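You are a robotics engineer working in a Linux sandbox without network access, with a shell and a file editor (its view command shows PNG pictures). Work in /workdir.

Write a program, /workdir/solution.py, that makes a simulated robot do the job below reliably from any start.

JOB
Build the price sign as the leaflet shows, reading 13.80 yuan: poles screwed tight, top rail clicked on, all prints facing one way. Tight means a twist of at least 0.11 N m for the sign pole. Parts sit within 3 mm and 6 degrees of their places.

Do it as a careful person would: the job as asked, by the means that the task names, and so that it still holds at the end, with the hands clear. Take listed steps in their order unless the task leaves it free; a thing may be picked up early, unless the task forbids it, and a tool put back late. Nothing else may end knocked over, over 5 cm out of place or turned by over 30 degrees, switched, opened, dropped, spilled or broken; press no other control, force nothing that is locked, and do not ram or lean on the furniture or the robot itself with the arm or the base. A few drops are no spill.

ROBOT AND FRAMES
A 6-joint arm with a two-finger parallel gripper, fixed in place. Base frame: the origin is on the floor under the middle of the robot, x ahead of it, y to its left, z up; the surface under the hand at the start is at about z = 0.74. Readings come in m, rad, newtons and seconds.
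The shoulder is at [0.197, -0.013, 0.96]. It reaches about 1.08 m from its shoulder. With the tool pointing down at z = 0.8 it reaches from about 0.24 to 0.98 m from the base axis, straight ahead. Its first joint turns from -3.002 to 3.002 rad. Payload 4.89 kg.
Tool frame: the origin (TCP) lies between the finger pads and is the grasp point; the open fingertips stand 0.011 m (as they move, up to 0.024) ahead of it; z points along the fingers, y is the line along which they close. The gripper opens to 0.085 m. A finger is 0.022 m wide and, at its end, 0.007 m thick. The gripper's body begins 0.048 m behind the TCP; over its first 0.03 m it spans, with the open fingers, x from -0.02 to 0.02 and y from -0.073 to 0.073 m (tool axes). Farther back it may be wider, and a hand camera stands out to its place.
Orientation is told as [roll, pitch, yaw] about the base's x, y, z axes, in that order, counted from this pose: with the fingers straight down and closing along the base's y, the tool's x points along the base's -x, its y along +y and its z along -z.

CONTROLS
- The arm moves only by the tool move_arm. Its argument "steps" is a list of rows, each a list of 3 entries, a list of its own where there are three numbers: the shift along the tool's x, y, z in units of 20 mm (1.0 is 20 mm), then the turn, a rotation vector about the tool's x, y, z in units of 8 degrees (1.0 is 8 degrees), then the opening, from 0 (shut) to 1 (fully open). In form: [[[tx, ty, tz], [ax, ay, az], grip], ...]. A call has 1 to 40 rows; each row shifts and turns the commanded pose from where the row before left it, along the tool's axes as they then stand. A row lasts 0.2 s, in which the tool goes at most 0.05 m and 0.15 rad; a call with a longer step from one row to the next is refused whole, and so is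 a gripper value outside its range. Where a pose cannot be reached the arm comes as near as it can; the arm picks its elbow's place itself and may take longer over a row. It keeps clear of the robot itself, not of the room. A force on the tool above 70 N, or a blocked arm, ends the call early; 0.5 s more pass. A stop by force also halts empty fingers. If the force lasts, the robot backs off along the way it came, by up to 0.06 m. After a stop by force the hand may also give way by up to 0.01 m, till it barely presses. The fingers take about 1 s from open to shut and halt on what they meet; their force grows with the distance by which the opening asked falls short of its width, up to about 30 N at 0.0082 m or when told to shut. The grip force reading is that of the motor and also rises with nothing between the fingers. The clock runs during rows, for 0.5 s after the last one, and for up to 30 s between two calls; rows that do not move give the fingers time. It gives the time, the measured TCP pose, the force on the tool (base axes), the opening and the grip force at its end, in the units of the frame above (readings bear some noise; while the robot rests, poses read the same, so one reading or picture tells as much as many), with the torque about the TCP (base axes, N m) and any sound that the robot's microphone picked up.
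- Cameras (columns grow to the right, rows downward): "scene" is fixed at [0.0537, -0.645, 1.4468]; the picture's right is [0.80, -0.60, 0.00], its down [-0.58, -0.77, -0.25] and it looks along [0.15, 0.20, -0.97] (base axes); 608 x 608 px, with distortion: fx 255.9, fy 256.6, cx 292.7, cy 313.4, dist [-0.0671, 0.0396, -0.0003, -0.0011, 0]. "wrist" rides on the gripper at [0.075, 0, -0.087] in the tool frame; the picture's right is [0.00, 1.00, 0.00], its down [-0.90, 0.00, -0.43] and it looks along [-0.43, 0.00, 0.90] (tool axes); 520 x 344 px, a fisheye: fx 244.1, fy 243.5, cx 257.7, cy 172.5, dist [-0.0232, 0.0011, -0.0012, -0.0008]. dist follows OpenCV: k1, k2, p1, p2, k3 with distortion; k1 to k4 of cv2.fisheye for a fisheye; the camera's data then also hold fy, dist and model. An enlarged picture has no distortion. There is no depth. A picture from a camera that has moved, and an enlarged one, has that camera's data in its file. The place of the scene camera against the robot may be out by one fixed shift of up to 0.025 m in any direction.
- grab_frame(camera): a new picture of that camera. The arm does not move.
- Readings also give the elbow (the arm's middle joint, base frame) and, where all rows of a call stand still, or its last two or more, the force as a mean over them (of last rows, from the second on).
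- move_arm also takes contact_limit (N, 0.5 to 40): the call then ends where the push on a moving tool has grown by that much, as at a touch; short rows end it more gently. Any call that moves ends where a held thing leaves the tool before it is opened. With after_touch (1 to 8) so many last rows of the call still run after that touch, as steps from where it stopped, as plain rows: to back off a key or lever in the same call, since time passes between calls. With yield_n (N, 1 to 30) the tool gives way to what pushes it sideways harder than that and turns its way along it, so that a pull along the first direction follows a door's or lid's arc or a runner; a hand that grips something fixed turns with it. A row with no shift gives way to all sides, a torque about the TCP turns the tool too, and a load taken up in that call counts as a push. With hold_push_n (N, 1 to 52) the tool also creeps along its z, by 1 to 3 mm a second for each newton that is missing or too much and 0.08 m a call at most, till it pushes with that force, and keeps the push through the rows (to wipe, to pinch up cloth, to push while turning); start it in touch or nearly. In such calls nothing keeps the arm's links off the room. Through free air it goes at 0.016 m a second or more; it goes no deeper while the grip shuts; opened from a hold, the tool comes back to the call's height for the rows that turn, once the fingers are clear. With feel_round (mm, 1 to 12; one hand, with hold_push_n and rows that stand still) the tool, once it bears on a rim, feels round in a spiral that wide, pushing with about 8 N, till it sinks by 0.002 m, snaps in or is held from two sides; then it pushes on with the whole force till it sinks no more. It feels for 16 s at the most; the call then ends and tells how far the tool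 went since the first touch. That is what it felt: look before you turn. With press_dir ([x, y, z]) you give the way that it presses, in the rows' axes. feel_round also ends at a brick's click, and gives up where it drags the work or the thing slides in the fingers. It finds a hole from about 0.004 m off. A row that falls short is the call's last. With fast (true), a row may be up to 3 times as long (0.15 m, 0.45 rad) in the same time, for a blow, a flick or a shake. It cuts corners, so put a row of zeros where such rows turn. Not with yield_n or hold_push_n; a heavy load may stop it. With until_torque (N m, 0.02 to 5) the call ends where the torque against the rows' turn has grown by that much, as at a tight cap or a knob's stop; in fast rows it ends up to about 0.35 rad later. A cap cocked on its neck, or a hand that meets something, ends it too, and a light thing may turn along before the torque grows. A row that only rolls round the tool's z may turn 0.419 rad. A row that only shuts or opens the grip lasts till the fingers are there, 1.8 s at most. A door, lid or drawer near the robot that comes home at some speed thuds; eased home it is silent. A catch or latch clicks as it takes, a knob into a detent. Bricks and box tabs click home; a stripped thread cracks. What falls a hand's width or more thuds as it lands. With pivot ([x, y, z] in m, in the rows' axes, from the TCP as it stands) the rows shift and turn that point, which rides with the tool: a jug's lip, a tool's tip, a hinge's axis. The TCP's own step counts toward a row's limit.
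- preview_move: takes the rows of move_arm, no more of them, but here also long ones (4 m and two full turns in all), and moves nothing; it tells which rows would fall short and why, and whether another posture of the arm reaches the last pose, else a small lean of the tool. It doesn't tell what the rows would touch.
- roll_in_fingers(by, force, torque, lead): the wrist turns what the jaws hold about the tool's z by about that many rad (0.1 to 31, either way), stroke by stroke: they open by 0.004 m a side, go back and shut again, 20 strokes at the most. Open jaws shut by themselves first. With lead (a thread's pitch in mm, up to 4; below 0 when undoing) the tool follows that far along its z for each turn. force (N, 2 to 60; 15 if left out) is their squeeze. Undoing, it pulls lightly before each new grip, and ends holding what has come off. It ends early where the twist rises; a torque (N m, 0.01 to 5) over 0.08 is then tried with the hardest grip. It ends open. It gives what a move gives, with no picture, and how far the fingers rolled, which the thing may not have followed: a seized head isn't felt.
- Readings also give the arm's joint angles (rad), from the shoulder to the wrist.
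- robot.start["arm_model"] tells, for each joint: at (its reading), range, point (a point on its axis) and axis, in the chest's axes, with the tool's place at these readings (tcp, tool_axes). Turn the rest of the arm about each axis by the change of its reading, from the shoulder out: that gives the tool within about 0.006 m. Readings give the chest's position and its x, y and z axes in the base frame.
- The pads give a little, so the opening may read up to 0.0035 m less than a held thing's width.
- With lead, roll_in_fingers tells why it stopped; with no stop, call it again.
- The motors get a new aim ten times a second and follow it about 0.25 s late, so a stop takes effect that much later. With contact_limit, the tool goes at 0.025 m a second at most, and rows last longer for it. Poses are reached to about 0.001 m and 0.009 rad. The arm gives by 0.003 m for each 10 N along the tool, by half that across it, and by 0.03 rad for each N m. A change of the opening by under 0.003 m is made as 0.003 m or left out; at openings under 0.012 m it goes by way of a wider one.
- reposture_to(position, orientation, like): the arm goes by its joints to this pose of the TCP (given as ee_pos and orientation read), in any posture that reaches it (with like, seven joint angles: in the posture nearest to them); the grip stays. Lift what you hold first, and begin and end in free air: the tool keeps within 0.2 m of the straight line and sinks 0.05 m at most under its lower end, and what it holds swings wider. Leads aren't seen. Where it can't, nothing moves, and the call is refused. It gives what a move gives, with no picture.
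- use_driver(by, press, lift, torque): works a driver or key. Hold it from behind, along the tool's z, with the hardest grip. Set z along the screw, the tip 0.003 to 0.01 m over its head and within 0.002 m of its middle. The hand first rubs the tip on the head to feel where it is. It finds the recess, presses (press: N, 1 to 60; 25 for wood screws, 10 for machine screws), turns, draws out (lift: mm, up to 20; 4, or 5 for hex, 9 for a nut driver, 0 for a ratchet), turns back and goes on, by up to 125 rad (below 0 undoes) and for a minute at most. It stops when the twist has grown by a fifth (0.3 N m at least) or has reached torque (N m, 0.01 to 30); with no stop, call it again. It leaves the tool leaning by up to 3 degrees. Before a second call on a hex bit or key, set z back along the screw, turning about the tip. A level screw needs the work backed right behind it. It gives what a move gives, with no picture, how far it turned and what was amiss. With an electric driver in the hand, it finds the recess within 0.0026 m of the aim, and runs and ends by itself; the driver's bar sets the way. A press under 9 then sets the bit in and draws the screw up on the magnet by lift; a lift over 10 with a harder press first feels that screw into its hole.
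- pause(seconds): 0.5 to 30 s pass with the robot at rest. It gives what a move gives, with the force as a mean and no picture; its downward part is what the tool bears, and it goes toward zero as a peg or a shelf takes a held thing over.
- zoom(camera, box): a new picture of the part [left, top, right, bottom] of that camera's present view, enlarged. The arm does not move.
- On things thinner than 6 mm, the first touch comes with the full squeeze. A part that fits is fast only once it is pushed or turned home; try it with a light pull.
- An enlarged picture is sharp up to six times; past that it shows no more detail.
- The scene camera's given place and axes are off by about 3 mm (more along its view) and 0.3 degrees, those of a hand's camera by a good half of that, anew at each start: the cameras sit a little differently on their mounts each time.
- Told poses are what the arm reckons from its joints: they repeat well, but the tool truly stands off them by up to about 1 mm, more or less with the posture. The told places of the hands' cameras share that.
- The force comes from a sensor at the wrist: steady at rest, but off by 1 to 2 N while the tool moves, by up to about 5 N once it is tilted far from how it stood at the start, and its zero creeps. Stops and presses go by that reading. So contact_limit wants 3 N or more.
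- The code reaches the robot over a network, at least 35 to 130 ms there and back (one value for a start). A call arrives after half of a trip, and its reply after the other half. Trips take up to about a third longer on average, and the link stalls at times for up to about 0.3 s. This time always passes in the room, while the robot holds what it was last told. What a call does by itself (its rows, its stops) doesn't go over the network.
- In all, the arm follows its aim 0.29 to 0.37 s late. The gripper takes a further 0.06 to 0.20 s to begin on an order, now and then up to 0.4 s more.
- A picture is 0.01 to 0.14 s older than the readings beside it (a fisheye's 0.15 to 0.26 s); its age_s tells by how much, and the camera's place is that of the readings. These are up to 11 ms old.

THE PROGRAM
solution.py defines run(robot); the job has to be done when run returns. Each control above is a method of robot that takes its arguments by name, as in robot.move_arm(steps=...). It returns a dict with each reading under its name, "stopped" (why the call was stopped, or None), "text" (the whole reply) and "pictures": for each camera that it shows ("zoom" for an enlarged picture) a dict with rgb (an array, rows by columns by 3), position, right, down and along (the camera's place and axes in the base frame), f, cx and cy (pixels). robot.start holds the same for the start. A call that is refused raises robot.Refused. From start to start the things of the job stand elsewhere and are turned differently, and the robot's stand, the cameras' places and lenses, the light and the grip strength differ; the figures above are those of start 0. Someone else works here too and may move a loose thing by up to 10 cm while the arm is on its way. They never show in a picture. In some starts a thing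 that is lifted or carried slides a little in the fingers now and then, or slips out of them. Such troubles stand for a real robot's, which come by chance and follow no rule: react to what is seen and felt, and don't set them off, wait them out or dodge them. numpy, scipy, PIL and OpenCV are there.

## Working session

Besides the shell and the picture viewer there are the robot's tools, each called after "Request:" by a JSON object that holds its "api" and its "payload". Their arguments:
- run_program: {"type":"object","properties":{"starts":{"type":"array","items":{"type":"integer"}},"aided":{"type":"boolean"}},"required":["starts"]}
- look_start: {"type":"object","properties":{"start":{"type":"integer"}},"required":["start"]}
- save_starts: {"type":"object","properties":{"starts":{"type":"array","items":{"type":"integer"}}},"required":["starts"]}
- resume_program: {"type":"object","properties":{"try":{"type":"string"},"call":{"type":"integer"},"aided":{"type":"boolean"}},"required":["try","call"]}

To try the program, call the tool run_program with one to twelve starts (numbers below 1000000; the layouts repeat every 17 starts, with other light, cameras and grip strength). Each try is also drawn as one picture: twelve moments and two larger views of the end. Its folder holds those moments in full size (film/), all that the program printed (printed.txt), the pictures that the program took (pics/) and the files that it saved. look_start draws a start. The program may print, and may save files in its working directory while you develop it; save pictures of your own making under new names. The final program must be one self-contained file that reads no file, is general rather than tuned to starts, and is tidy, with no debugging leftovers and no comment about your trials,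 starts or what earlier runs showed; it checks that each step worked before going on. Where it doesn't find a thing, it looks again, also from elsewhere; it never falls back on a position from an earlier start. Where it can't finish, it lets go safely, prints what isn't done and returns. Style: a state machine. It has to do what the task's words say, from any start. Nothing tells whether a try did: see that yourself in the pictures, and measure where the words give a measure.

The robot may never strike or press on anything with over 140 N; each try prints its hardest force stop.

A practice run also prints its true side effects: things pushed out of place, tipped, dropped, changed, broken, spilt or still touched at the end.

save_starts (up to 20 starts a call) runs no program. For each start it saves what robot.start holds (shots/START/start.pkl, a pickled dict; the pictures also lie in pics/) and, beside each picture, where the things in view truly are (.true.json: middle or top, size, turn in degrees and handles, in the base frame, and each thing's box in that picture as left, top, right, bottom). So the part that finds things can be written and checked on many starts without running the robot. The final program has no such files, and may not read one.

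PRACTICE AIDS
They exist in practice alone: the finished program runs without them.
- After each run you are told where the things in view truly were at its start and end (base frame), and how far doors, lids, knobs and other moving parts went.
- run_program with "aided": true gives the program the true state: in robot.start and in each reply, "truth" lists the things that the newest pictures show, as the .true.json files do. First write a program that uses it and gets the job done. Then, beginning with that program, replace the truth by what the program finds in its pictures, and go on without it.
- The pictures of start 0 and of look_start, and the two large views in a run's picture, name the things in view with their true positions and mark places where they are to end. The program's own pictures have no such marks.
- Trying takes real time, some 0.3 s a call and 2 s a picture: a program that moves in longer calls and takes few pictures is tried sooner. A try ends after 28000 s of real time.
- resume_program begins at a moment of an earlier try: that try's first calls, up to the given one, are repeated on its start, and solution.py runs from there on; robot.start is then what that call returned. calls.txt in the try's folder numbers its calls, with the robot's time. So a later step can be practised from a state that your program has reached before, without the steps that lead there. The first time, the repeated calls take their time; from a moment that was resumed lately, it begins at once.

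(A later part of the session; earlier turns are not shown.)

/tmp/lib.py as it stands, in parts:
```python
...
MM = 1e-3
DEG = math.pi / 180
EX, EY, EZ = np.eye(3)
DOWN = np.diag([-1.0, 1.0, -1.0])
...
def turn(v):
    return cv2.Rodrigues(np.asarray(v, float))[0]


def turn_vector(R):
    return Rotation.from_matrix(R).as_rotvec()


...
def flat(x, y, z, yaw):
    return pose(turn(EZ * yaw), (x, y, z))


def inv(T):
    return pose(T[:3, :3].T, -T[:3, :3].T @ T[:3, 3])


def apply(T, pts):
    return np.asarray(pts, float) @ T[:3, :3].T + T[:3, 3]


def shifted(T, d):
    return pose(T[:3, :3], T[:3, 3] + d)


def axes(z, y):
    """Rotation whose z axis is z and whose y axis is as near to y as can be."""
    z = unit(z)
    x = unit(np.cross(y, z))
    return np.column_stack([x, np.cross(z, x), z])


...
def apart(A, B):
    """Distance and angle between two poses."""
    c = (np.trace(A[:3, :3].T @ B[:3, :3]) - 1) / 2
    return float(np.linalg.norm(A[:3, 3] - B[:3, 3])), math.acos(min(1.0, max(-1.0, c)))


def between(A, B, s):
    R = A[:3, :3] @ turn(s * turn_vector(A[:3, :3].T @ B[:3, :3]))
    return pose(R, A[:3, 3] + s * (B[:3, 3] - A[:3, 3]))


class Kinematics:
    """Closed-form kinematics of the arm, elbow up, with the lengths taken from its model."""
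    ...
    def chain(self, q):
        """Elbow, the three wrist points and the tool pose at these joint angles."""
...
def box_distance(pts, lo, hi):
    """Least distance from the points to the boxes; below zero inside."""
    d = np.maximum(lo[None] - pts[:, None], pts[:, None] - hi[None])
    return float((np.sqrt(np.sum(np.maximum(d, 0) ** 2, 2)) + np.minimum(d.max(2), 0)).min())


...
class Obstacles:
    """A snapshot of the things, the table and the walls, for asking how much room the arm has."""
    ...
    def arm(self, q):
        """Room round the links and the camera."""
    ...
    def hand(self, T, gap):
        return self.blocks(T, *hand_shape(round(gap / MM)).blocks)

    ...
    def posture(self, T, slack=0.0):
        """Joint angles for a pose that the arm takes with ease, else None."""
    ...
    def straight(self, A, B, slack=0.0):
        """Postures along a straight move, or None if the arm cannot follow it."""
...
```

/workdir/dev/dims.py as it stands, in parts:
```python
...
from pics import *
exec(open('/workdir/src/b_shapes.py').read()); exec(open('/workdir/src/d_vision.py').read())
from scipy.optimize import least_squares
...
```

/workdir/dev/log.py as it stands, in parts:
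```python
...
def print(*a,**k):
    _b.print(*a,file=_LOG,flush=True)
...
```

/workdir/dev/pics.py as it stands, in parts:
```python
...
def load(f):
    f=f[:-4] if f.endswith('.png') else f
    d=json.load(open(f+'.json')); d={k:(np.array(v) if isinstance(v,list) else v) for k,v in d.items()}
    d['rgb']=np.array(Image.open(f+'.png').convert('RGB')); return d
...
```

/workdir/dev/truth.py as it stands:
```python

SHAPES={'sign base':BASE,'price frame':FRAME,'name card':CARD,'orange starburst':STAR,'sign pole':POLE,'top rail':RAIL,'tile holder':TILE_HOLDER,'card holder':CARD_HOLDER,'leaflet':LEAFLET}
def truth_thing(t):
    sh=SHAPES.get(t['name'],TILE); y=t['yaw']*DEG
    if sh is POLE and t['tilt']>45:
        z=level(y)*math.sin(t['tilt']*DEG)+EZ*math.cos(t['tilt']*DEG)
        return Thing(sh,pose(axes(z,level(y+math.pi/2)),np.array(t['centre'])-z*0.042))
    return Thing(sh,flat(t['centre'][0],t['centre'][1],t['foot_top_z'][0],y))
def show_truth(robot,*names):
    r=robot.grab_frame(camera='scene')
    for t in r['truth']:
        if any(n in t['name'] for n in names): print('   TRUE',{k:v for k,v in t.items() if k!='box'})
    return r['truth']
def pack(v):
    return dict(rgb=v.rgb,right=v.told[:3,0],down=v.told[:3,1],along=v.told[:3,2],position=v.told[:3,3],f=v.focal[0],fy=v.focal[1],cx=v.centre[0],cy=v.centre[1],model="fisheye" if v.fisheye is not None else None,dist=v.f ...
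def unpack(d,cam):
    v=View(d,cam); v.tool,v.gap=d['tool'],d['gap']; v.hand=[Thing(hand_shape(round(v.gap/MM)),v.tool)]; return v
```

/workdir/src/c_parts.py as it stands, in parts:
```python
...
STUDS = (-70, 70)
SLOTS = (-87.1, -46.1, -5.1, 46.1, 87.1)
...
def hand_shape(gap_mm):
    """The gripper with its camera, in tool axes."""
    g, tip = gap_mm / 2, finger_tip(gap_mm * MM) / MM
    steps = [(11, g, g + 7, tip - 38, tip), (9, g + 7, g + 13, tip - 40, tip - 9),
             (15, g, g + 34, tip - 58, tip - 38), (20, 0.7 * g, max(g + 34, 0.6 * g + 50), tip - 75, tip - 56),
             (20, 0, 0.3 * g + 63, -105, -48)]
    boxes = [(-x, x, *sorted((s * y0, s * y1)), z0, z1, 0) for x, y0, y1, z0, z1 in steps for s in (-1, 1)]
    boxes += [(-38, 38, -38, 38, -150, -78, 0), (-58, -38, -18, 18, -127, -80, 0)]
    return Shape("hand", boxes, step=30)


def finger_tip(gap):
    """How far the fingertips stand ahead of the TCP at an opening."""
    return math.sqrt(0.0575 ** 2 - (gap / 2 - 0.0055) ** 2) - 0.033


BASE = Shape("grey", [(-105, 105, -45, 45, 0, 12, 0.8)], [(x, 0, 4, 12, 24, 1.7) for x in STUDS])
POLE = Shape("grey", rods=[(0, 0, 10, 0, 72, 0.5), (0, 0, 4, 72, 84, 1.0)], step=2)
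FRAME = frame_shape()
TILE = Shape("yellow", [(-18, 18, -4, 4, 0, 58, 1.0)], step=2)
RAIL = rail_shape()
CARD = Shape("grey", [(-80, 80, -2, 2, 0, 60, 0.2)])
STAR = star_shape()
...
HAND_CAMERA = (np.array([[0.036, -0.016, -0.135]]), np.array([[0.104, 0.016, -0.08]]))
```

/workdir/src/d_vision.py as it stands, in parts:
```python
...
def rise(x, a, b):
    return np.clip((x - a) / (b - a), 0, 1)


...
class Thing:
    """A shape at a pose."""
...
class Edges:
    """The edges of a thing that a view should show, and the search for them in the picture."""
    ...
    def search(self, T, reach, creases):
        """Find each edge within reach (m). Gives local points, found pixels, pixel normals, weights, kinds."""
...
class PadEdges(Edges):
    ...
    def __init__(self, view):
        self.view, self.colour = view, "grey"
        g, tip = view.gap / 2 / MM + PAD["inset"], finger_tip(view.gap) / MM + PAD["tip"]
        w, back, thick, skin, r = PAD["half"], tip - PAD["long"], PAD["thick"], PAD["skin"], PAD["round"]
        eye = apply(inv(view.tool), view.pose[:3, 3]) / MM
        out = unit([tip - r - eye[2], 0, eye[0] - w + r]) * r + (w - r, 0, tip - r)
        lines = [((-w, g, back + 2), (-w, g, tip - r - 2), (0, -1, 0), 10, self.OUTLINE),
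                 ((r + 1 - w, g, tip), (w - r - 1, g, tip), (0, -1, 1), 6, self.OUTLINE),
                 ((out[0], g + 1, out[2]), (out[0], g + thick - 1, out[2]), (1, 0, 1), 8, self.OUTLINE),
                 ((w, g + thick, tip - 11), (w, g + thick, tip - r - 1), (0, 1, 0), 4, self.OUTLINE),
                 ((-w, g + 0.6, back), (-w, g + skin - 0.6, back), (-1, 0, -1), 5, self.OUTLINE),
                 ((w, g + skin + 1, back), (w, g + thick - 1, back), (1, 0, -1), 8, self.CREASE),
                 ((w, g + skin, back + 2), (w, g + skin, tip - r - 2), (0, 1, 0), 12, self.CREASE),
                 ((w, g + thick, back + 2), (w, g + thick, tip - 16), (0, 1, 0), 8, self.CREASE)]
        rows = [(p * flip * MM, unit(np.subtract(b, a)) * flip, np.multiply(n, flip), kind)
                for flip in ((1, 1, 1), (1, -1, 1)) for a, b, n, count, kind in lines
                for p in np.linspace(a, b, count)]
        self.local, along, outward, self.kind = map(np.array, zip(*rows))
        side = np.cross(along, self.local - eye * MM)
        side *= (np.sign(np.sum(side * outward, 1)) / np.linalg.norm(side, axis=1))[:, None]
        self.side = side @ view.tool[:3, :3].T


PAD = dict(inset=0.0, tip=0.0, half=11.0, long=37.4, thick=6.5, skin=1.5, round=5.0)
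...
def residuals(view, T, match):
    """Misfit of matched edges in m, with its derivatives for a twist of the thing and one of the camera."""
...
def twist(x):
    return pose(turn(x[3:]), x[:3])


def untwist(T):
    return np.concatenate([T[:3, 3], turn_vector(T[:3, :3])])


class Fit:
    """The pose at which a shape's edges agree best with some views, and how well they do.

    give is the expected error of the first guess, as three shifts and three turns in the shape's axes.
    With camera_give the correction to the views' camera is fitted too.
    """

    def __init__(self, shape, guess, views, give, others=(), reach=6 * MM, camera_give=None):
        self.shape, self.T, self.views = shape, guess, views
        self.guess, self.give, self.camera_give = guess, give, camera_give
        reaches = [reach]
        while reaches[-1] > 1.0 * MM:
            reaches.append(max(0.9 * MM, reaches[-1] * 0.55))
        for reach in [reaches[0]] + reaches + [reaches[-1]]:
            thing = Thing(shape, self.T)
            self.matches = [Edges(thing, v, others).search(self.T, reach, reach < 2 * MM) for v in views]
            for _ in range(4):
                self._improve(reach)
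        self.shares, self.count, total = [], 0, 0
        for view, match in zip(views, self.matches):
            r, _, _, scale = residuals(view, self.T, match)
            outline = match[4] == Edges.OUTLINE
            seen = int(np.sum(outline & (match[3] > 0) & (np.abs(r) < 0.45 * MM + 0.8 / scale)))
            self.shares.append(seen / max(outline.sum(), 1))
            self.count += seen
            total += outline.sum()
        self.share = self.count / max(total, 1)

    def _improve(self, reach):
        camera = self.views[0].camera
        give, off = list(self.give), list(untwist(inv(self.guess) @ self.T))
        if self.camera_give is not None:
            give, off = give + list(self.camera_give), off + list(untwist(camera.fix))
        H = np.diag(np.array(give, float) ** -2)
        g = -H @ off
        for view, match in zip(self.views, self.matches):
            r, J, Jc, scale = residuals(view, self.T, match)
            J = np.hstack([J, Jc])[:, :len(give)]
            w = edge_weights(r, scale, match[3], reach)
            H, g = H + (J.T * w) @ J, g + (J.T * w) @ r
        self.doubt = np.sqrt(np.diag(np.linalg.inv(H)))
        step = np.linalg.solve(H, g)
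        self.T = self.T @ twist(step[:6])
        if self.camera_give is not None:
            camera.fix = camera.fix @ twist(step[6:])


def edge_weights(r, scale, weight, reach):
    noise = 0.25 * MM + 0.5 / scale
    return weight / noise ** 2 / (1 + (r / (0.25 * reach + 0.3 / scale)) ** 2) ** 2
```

View /workdir/pics/m.png

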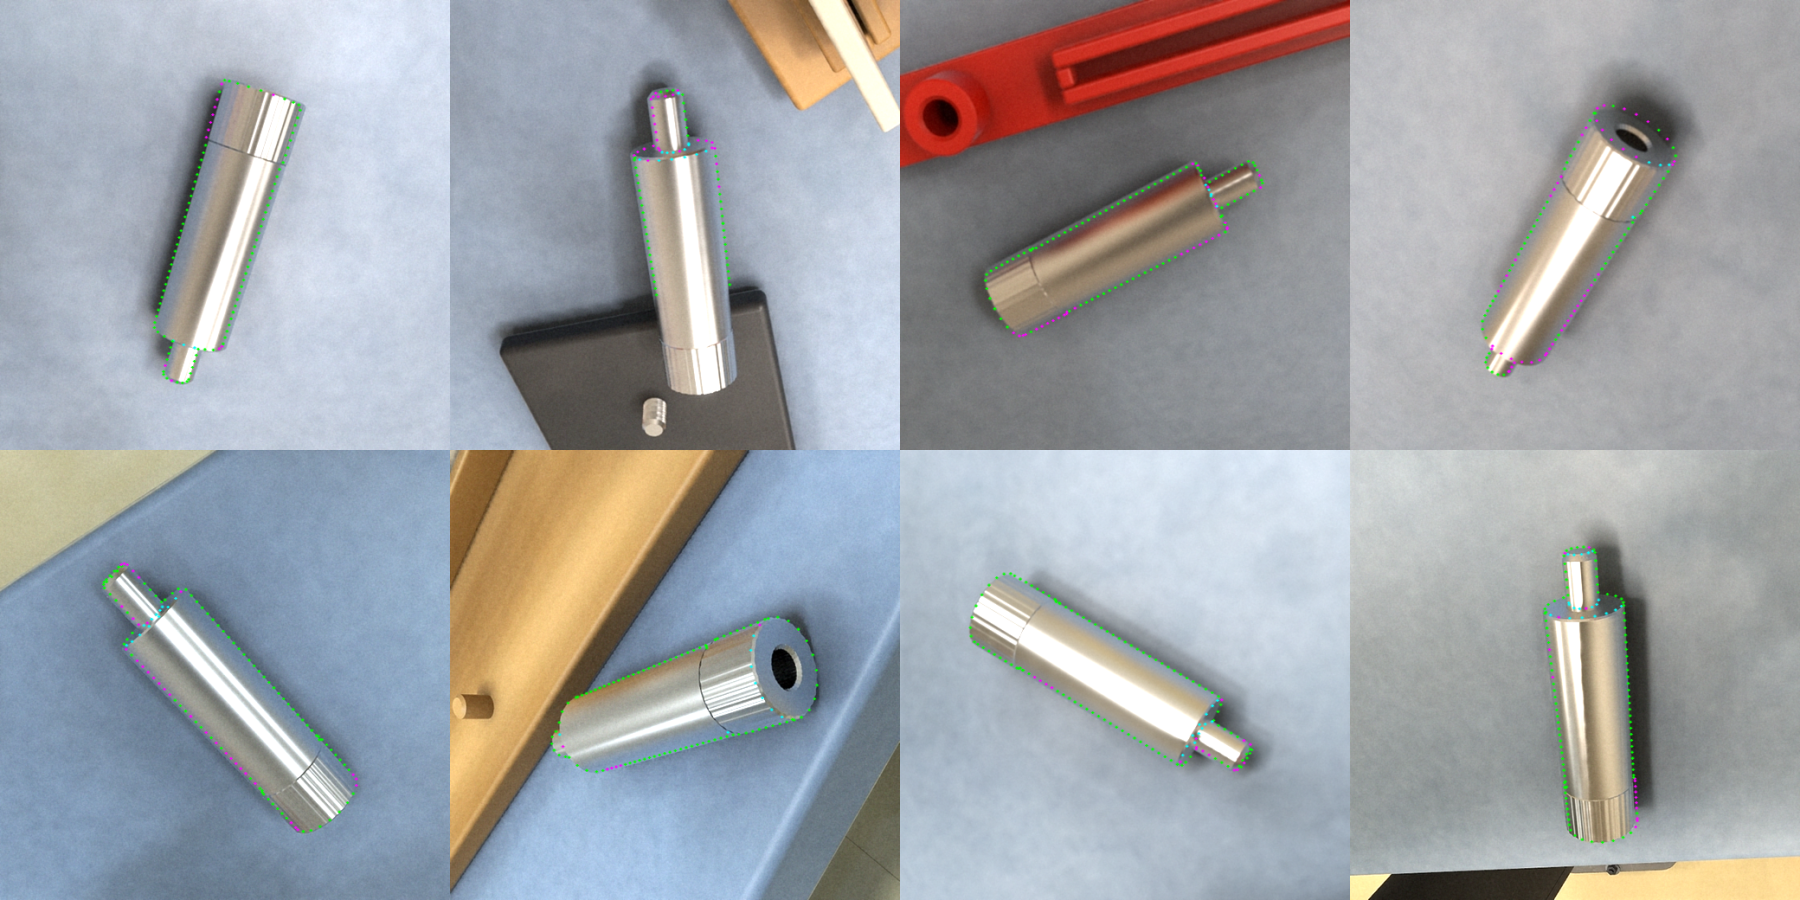

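```bash
cd /workdir && python3 - <<'E'
import re
def sub(f,a,b,n=1):
    s=open(f).read(); assert a in s,(f,a); open(f,'w').write(s.replace(a,b,n))
sub('src/c_parts.py','rods=[(0, 0, 10, 0, 72, 0.5), (0, 0, 4, 72, 84, 1.0)]','rods=[(0, 0, 10.8, 0, 70, 0.3), (0, 0, 4.1, 70, 84, 1.0)]')
sub('src/c_parts.py','''    steps = [(11, g, g + 7, tip - 38, tip), (9, g + 7, g + 13, tip - 40, tip - 9),
''','''    steps = [(8, g, g + 7, tip - 3, tip), (11, g, g + 7, tip - 38, tip - 3), (9, g + 7, g + 13, tip - 40, tip - 9),
''')
sub('src/d_vision.py','''        g, tip = view.gap / 2 / MM + PAD["inset"], finger_tip(view.gap) / MM + PAD["tip"]
        w, back, thick, skin, r = PAD["half"], tip - PAD["long"], PAD["thick"], PAD["skin"], PAD["round"]
''','''        g, tip = view.gap / 2 / MM, finger_tip(view.gap) / MM
        w, back, thick, skin, r = 11, tip - 37.4, 6.5, 1.5, 5.25
''')
s=open('src/d_vision.py').read(); s=re.sub(r'PAD = dict.*\n\n\n','',s); open('src/d_vision.py','w').write(s)
s=open('src/d_vision.py').read()
a=s.index('class Fit:'); b=s.index('def edge_weights')
s=s[:a]+'''class Fit:
    """The pose at which a shape's edges agree best with some views, and how well they do.

    give is the expected error of the guess, as three shifts and three turns in the axes of the pose about.
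    """

    def __init__(self, shape, guess, views, give, about=None, others=(), reach=6 * MM):
        self.shape, self.T, self.views, self.guess = shape, guess, views, guess
        frame = np.eye(4) if about is None else inv(about) @ guess
        R, p = frame[:3, :3], frame[:3, 3]
        change = np.block([[R, np.cross(p, R.T).T], [np.zeros((3, 3)), R]])
        self.prior = change.T @ np.diag(np.array(give, float) ** -2) @ change
        reaches = [reach]
        while reaches[-1] > 1.0 * MM:
            reaches.append(max(0.9 * MM, reaches[-1] * 0.55))
        for reach in [reaches[0]] + reaches + [reaches[-1]]:
            thing = Thing(shape, self.T)
            self.matches = [Edges(thing, v, others).search(self.T, reach, reach < 2 * MM) for v in views]
            for _ in range(4):
                self._improve(reach)
        outline, agree, creases = [], [], []
        for view, match in zip(views, self.matches):
            r, _, _, scale = residuals(view, self.T, match)
            near = (match[3] > 0) & (np.abs(r) < 0.45 * MM + 0.8 / scale)
            outline.append(np.sum(match[4] == Edges.OUTLINE))
            agree.append(np.sum(near[match[4] == Edges.OUTLINE]))
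            creases += list(near[match[4] != Edges.OUTLINE])
        self.count = int(sum(agree))
        self.share = self.count / max(sum(outline), 1)
        self.shares = [a / max(n, 1) for a, n in zip(agree, outline)]
        self.merit = self.share + 0.5 * sum(creases) / max(len(creases), 1)

    def _improve(self, reach):
        H, g = self.prior, -self.prior @ untwist(inv(self.guess) @ self.T)
        for view, match in zip(self.views, self.matches):
            r, J, _, scale = residuals(view, self.T, match)
            w = edge_weights(r, scale, match[3], reach)
            H, g = H + (J.T * w) @ J, g + (J.T * w) @ r
        self.T = self.T @ twist(np.linalg.solve(H, g))


'''+s[b:]
open('src/d_vision.py','w').write(s)
E
cat > src/f_arm.py <<'E'


# ---------------------------------------------------------------- the arm

class Trouble(Exception):
    """A step did not go as planned."""


class Arm:
    """The robot's moves, given as tool poses in the base frame. load is the held thing, posed in tool axes."""

    WIDEST = 0.085

    def __init__(self, robot):
        self.robot = robot
        self.kin = Kinematics(robot.start)
        self.reading = robot.start
        self.aim = self.pose
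        self.opening = min(self.WIDEST, self.gap)
        self.settled = True
        self.load = None

    @property
    def pose(self):
        R = Rotation.from_euler("xyz", self.reading["orientation"]).as_matrix() @ DOWN
        return pose(R, self.reading["ee_pos"])

    @property
    def joints(self):
        q = self.kin.joints(self.aim)
        return np.array(self.reading["joint angles"])[[0, 1, 3, 4, 5, 6]] if q is None else q

    @property
    def gap(self):
        return self.reading["finger_gap"]

    @property
    def force(self):
        return np.array(self.reading["ft_force"])

    def _heed(self, reading):
        self.reading, self.settled = reading, False
        if "left the tool" in (reading["stopped"] or ""):
            self.aim = self.pose
            raise Trouble("the part slipped out of the fingers")

    def follow(self, path, **options):
        """Go through the poses, one row each. False if the arm was stopped or fell short."""
        for first in range(0, len(path), 40):
            rows = []
            for T in path[first:first + 40]:
                step = inv(self.aim) @ T
                rows.append([(step[:3, 3] / 0.02).tolist(), (turn_vector(step[:3, :3]) / (8 * DEG)).tolist(),
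                             self.opening / self.WIDEST])
                self.aim = T
            self._heed(self.robot.move_arm(steps=rows, **options))
            if self.reading["stopped"] or apart(self.aim, self.pose)[0] > 0.012:
                self.aim = self.pose
                return False
        return True

    def line(self, T, step=0.02, **options):
        A, (d, a) = self.aim, apart(self.aim, T)
        n = int(max(d / step, a / 0.1)) + 1
        if self.follow([between(A, T, (i + 1) / n) for i in range(n)], **options):
            return True
        if "on the row's line" in self.reading["text"]:
            self.aim = between(A, T, (self.pose - A)[:3, 3] @ (T - A)[:3, 3] / d ** 2)
        return False

    def move(self, T, step=0.02):
        """A straight move that must get through."""
        if not self.line(T, step):
            raise Trouble("the arm was stopped on its way")

    def travel(self, postures):
        """Go through postures, turning the joints evenly and easing in and out."""
        qs = [self.joints] + list(postures)
        fine = [qs[0]] + [a + (b - a) * i / 30 for a, b in zip(qs, qs[1:]) for i in range(1, 31)]
        tools = [self.kin.tool(q) for q in fine]
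        steps = [apart(A, B) for A, B in zip(tools, tools[1:])]
        speed = 1.0 if self.load is None else 0.7
        length = np.cumsum([0] + [max(d / 0.042, a / 0.13) / speed + 1e-9 for d, a in steps])
        n = int(length[-1]) + 4
        pace = np.minimum(1, np.minimum(np.arange(1, n + 1), np.arange(n, 0, -1)) / 3)
        marks = np.cumsum(pace) / pace.sum() * length[-1]
        path = np.column_stack([np.interp(marks, length, column) for column in np.array(fine).T])
        if not self.follow([self.kin.tool(q) for q in path]):
            raise Trouble("the arm was stopped on its way")

    def grip(self, opening):
        self.opening = float(np.clip(opening, 0, self.WIDEST))
        self.follow([self.aim] * 2)

    def press(self, force, rows=5, **options):
        """Push straight down with a force."""
        self.follow([self.aim] * rows, hold_push_n=force, press_dir=(-self.aim[2, :3]).tolist(), **options)
        self.aim = self.pose

    def screw(self, torque):
        """Screw in what stands between the fingers. True once the twist has risen to the torque."""
        self._heed(self.robot.roll_in_fingers(by=25, force=15, torque=torque, lead=1.25))
        self.aim, self.opening = self.pose, self.gap
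        return "rose to the torque" in self.reading["text"]

    def settle(self):
        if not self.settled:
            self._heed(self.robot.pause(seconds=0.5))
            self.settled = True
E
cat > src/j_grasps.py <<'E'


# ---------------------------------------------------------------- where to take hold

class Grasp:
    """A way to hold a shape: the TCP's pose in the shape's axes. Rough grasps only serve to move it elsewhere."""

    def __init__(self, G, width, cost, rough):
        self.G, self.width, self.cost, self.rough = G, width, cost, rough


def grasp_fan(tip, closing, ahead, width, tilts, cost=0.0, rough=False):
    """Grasps with the fingertips at a point (mm), the fingers leaning from ahead about the closing line."""
    for tilt, side in itertools.product(tilts, (1, -1)):
        z = turn(closing * tilt * DEG) @ ahead
        G = pose(axes(z, side * closing), np.multiply(tip, MM) - z * finger_tip(width * MM))
        yield Grasp(G, width * MM, cost + 0.02 * abs(tilt - tilts[0]), rough)


@functools.lru_cache(maxsize=None)
def grasps_of(shape):
    leans, slants = (0, 15, -15, 30, -30, 45, -45), (45, 35, 55, 25, 65)
    fans = []
    if shape is POLE:
        fans += [grasp_fan((0, 0, 38), EY, -EZ, 21.6, (0,))]
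        fans += [grasp_fan((-3, 0, z), EY, -EZ, 21.6, (50, 60, 40, 70, 30), 1 + abs(z - 42) / 10) for z in (42, 30, 54)]
    elif shape is FRAME:
        fans += [grasp_fan((x, 0.6, 30), EY, -EZ, 16, leans, abs(x) / 25) for x in (20.5, -25.6)]
        fans += [grasp_fan((x, 0.6, 30), EY, -EZ, 16, leans, 3, True) for x in (-66.6, 66.6)]
        for x in (-115, 115):
            fans += [grasp_fan((x, 0, 50), EY, -EZ, 15.8, leans + (60, -60), 5, True)]
            fans += [grasp_fan((x, -2 * s, 67), EX, -EZ, 13.9, np.multiply(slants, -s), 6, True) for s in (-1, 1)]
    elif shape is TILE:
        fans += [grasp_fan((0, 0, 43), EY, -EZ, 8, leans[:3]), grasp_fan((0, 0, 46), EY, -EZ, 8, leans)]
        fans += [grasp_fan((0, 0, 34), EX, -EZ, 36, (60, -60, 50, -50, 70, -70, 30, -30, 0), 3, True)]
    elif shape is RAIL:
        fans += [grasp_fan((0, 0, 12), EY, -EZ, 12.2, (0,))]
        fans += [grasp_fan((x, 0, 3), EY, -EZ, 22, leans, 2 + abs(x) / 40, True) for x in (0, -50, 50, -100)]
        fans += [grasp_fan((92, -3 * s, 22), EX, -EZ, 18, np.multiply(slants, -s), 3, True) for s in (-1, 1)]
    elif shape is CARD:
        fans += [grasp_fan((0, 0, 36), EY, -EZ, 4, leans)]
    elif shape is STAR:
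        fans += [grasp_fan((0, 0, 52), EY, -EZ, 4, leans)]

    def clears_the_part(grasp):
        pts = apply(inv(grasp.G), shape.skin)
        blocks = hand_shape(round(grasp.width / MM) + 5).blocks
        return all(box_distance(pts + back * EZ, *blocks) > 0.5 * MM and
                   box_distance(pts + back * EZ, *HAND_CAMERA) > 4 * MM for back in (0, 0.01, 0.025))

    return [g for g in itertools.chain(*fans) if clears_the_part(g)]


def twins(shape, T):
    """The poses at which a shape stands exactly as it does at T."""
    if shape is POLE and abs(T[2, 2]) < 0.7:
        return [pose(axes(T[:3, 2], np.cross(T[:3, 2], EZ)), T[:3, 3])]
    count = {POLE: 16, STAR: 2, BASE: 2}.get(shape, 1)
    return [T @ flat(0, 0, 0, k * 2 * math.pi / count) for k in range(count)]


class Hold:
    """A grasp at one pose of the part, with the opening that has room there and what speaks against it."""

    BACK = 0.045

    def __init__(self, obstacles, grasp, T, lift):
        self.grasp, self.T, self.cost = grasp, T, None
        tool = T @ grasp.G
        before = shifted(tool, -self.BACK * tool[:3, 2])
        q = obstacles.posture(tool)
        if q is None or tool[2, 2] > -0.25:
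            return
        ways = obstacles.straight(before, tool), obstacles.straight(tool, shifted(tool, lift * EZ))
        if None in ways:
            return
        links = min(obstacles.arm(q) for q in (ways[0][0], q, ways[1][-1]))
        if links < 6 * MM or obstacles.hand(tool, grasp.width) < 0.4 * MM:
            return
        for play in (9, 5, 2.5):
            self.opening = min(Arm.WIDEST, grasp.width + 2 * play * MM)
            room = min(obstacles.hand(between(tool, before, s), self.opening) for s in (0, 0.2, 0.5, 1))
            if room > (2 if play > 5 else 1) * MM:
                qs = np.array(ways[0] + ways[1])
                slack = min(qs[:, 2].min() - 0.3, (obstacles.kin.limits[5, 1] - np.abs(qs[:, 5])).min())
                self.cost = (1.5 * (1 + tool[2, 2]) + (9 - play) / 4 + rise(room, 4 * MM, 0) + rise(links, 0.025, 0)
                             + rise(slack, 0.4, 0) + 0.1 * abs(q[5]) + 0.5 * abs(q[4] - math.pi / 2))
                return


def holds(obstacles, grasps, poses, lift):
    """For each grasp that can be had at one of the poses, the best hold."""
    best = {}
    for grasp, T in itertools.product(grasps, poses):
        hold = Hold(obstacles, grasp, T, lift)
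        if hold.cost is not None and (grasp not in best or hold.cost < best[grasp].cost):
            best[grasp] = hold
    return best


def best_pair(here, there):
    """The cost and the two holds of the best grasp that serves at both places, or None."""
    pairs = [(g.cost + here[g].cost + there[g].cost, here[g], there[g]) for g in here if g in there]
    return min(pairs, key=lambda pair: pair[0], default=None)
E
cat > dev/t_plan.py <<'E'
exec(open('/workdir/dev/lib.py').read())
for n,sh in dict(POLE=POLE,FRAME=FRAME,TILE=TILE,RAIL=RAIL,CARD=CARD,STAR=STAR).items(): print(n,len(grasps_of(sh)),sum(g.rough for g in grasps_of(sh)))
for s in range(17):
    st=pickle.load(open(f'/workdir/shots/{s}/start.pkl','rb')); kin=Kinematics(st)
    tr=json.load(open(glob.glob(f'/workdir/shots/{s}/pics/*scene.true.json')[0]))
    tr=tr if isinstance(tr,list) else tr['things']
    th={t['name']:truth_thing(t) for t in tr}
    if 'sign base' not in th: print(s,'no base',list(th)); continue
    out=[]
    for flip in (0,math.pi):
        B=th['sign base'].T@flat(0,0,0,flip); F=B@pose(p=(0,0,.082)); R=F@pose(p=(0,0,.0756))
        ob=Obstacles(kin,[t for n,t in th.items() if n in('leaflet','sign base','tile holder','card holder')],[])
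        def c(sh,T,lift=0.04,gs=None):
            h=holds(ob,gs or [g for g in grasps_of(sh) if not g.rough],twins(sh,T),lift); return '%.1f'%min(g.cost+x.cost for g,x in h.items()) if h else '--'
        out.append(' '.join([c(POLE,B@pose(p=(x*MM,0,.012)),gs=grasps_of(POLE)[:2]) for x in STUDS]+['|',c(FRAME,F),'|']+[c(TILE,F@pose(p=(x*MM,0,.0156)),0.055) for x in (SLOTS[0],SLOTS[-1])]+['|',c(RAIL,R),c(CARD,R@pose(p=(-.0217,0,.0108))),c(STAR,R@pose(p=(.092,0,.0108)))]))
    ob=Obstacles(kin,[t for n,t in th.items() if n!='price frame'],[])
    h=holds(ob,grasps_of(FRAME),[th['price frame'].T],0.04) if 'price frame' in th else {}
    print(s,'r %.2f'%np.linalg.norm(B[:2,3]-kin.origin[:2]),' || '.join(out),'   frame',len(h),sum(not g.rough for g in h))
E
python3 dev/t_plan.py
```

```text
POLE 32 0
FRAME 107 88
TILE 38 18
RAIL 75 73
CARD 14 0
STAR 14 0
0 r 0.55 0.0 0.0 | 0.9 | 0.1 0.1 | 0.1 0.1 0.1 || 0.0 0.0 | 1.0 | 0.1 0.1 | 0.1 0.1 0.1    frame 93 19
1 r 0.85 0.0 0.0 | 1.0 | 0.4 0.3 | 0.4 0.7 0.9 || 0.0 0.0 | 1.0 | 0.3 0.4 | 0.4 0.7 1.1    frame 10 0
2 r 0.61 0.0 0.0 | 0.9 | 0.1 0.1 | 0.1 0.1 0.1 || 0.0 0.0 | 0.9 | 0.1 0.1 | 0.1 0.1 0.1    frame 4 0
3 r 0.74 0.0 0.0 | 0.9 | 0.0 0.0 | 0.0 0.0 0.3 || 0.0 0.0 | 0.9 | 0.0 0.0 | 0.0 0.0 0.0    frame 15 0
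4 r 0.65 0.0 0.0 | 1.0 | 0.1 0.1 | 0.2 0.2 0.1 || 0.0 0.0 | 1.0 | 0.1 0.1 | 0.2 0.2 0.1    frame 14 0
5 r 0.71 0.0 0.0 | 0.9 | 0.1 0.1 | 0.1 0.1 0.1 || 0.0 0.0 | 0.9 | 0.1 0.1 | 0.1 0.1 0.1    frame 12 0
6 r 0.75 0.0 0.0 | 0.9 | 0.1 0.1 | 0.1 0.1 0.1 || 0.0 0.0 | 0.9 | 0.1 0.1 | 0.1 0.1 0.1    frame 17 2
7 r 0.74 0.0 0.0 | 0.9 | 0.1 0.0 | 0.0 0.0 0.0 || 0.0 0.0 | 0.9 | 0.0 0.1 | 0.0 0.0 0.1    frame 34 7
8 r 0.68 0.0 0.0 | 0.9 | 0.1 0.1 | 0.1 0.1 0.1 || 0.0 0.0 | 0.9 | 0.1 0.1 | 0.1 0.1 0.1    frame 31 5
9 r 0.55 0.0 0.0 | 0.9 | 0.1 0.1 | 0.1 0.1 0.1 || 0.0 0.0 | 0.9 | 0.1 0.1 | 0.1 0.1 0.1    frame 75 19
10 r 0.72 0.0 0.0 | 0.9 | 0.1 0.1 | 0.1 0.1 0.1 || 0.0 0.0 | 0.9 | 0.1 0.1 | 0.1 0.1 0.1    frame 30 5
11 r 0.69 0.0 0.0 | 0.9 | 0.1 0.1 | 0.1 0.1 0.1 || 0.0 0.0 | 0.9 | 0.1 0.1 | 0.1 0.1 0.1    frame 24 5
12 r 0.54 0.0 0.0 | 0.9 | 0.1 0.1 | 0.1 0.1 0.1 || 0.0 0.0 | 0.9 | 0.1 0.1 | 0.1 0.1 0.1    frame 6 0
13 r 0.73 0.0 0.0 | 1.0 | 0.1 0.1 | 0.2 0.2 0.1 || 0.0 0.0 | 1.0 | 0.1 0.1 | 0.2 0.1 0.1    frame 42 10
14 r 0.66 0.0 0.0 | 0.9 | 0.1 0.1 | 0.1 0.1 0.1 || 0.0 0.0 | 0.9 | 0.1 0.1 | 0.1 0.1 0.1    frame 31 6
15 r 0.73 0.0 0.0 | 0.9 | 0.1 0.1 | 0.1 0.1 0.1 || 0.0 0.0 | 0.9 | 0.1 0.1 | 0.1 0.1 0.1    frame 11 0
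16 r 0.66 0.0 0.0 | 0.9 | 0.1 0.1 | 0.1 0.1 0.1 || 0.0 0.0 | 0.9 | 0.1 0.1 | 0.1 0.1 0.1    frame 72 15
```

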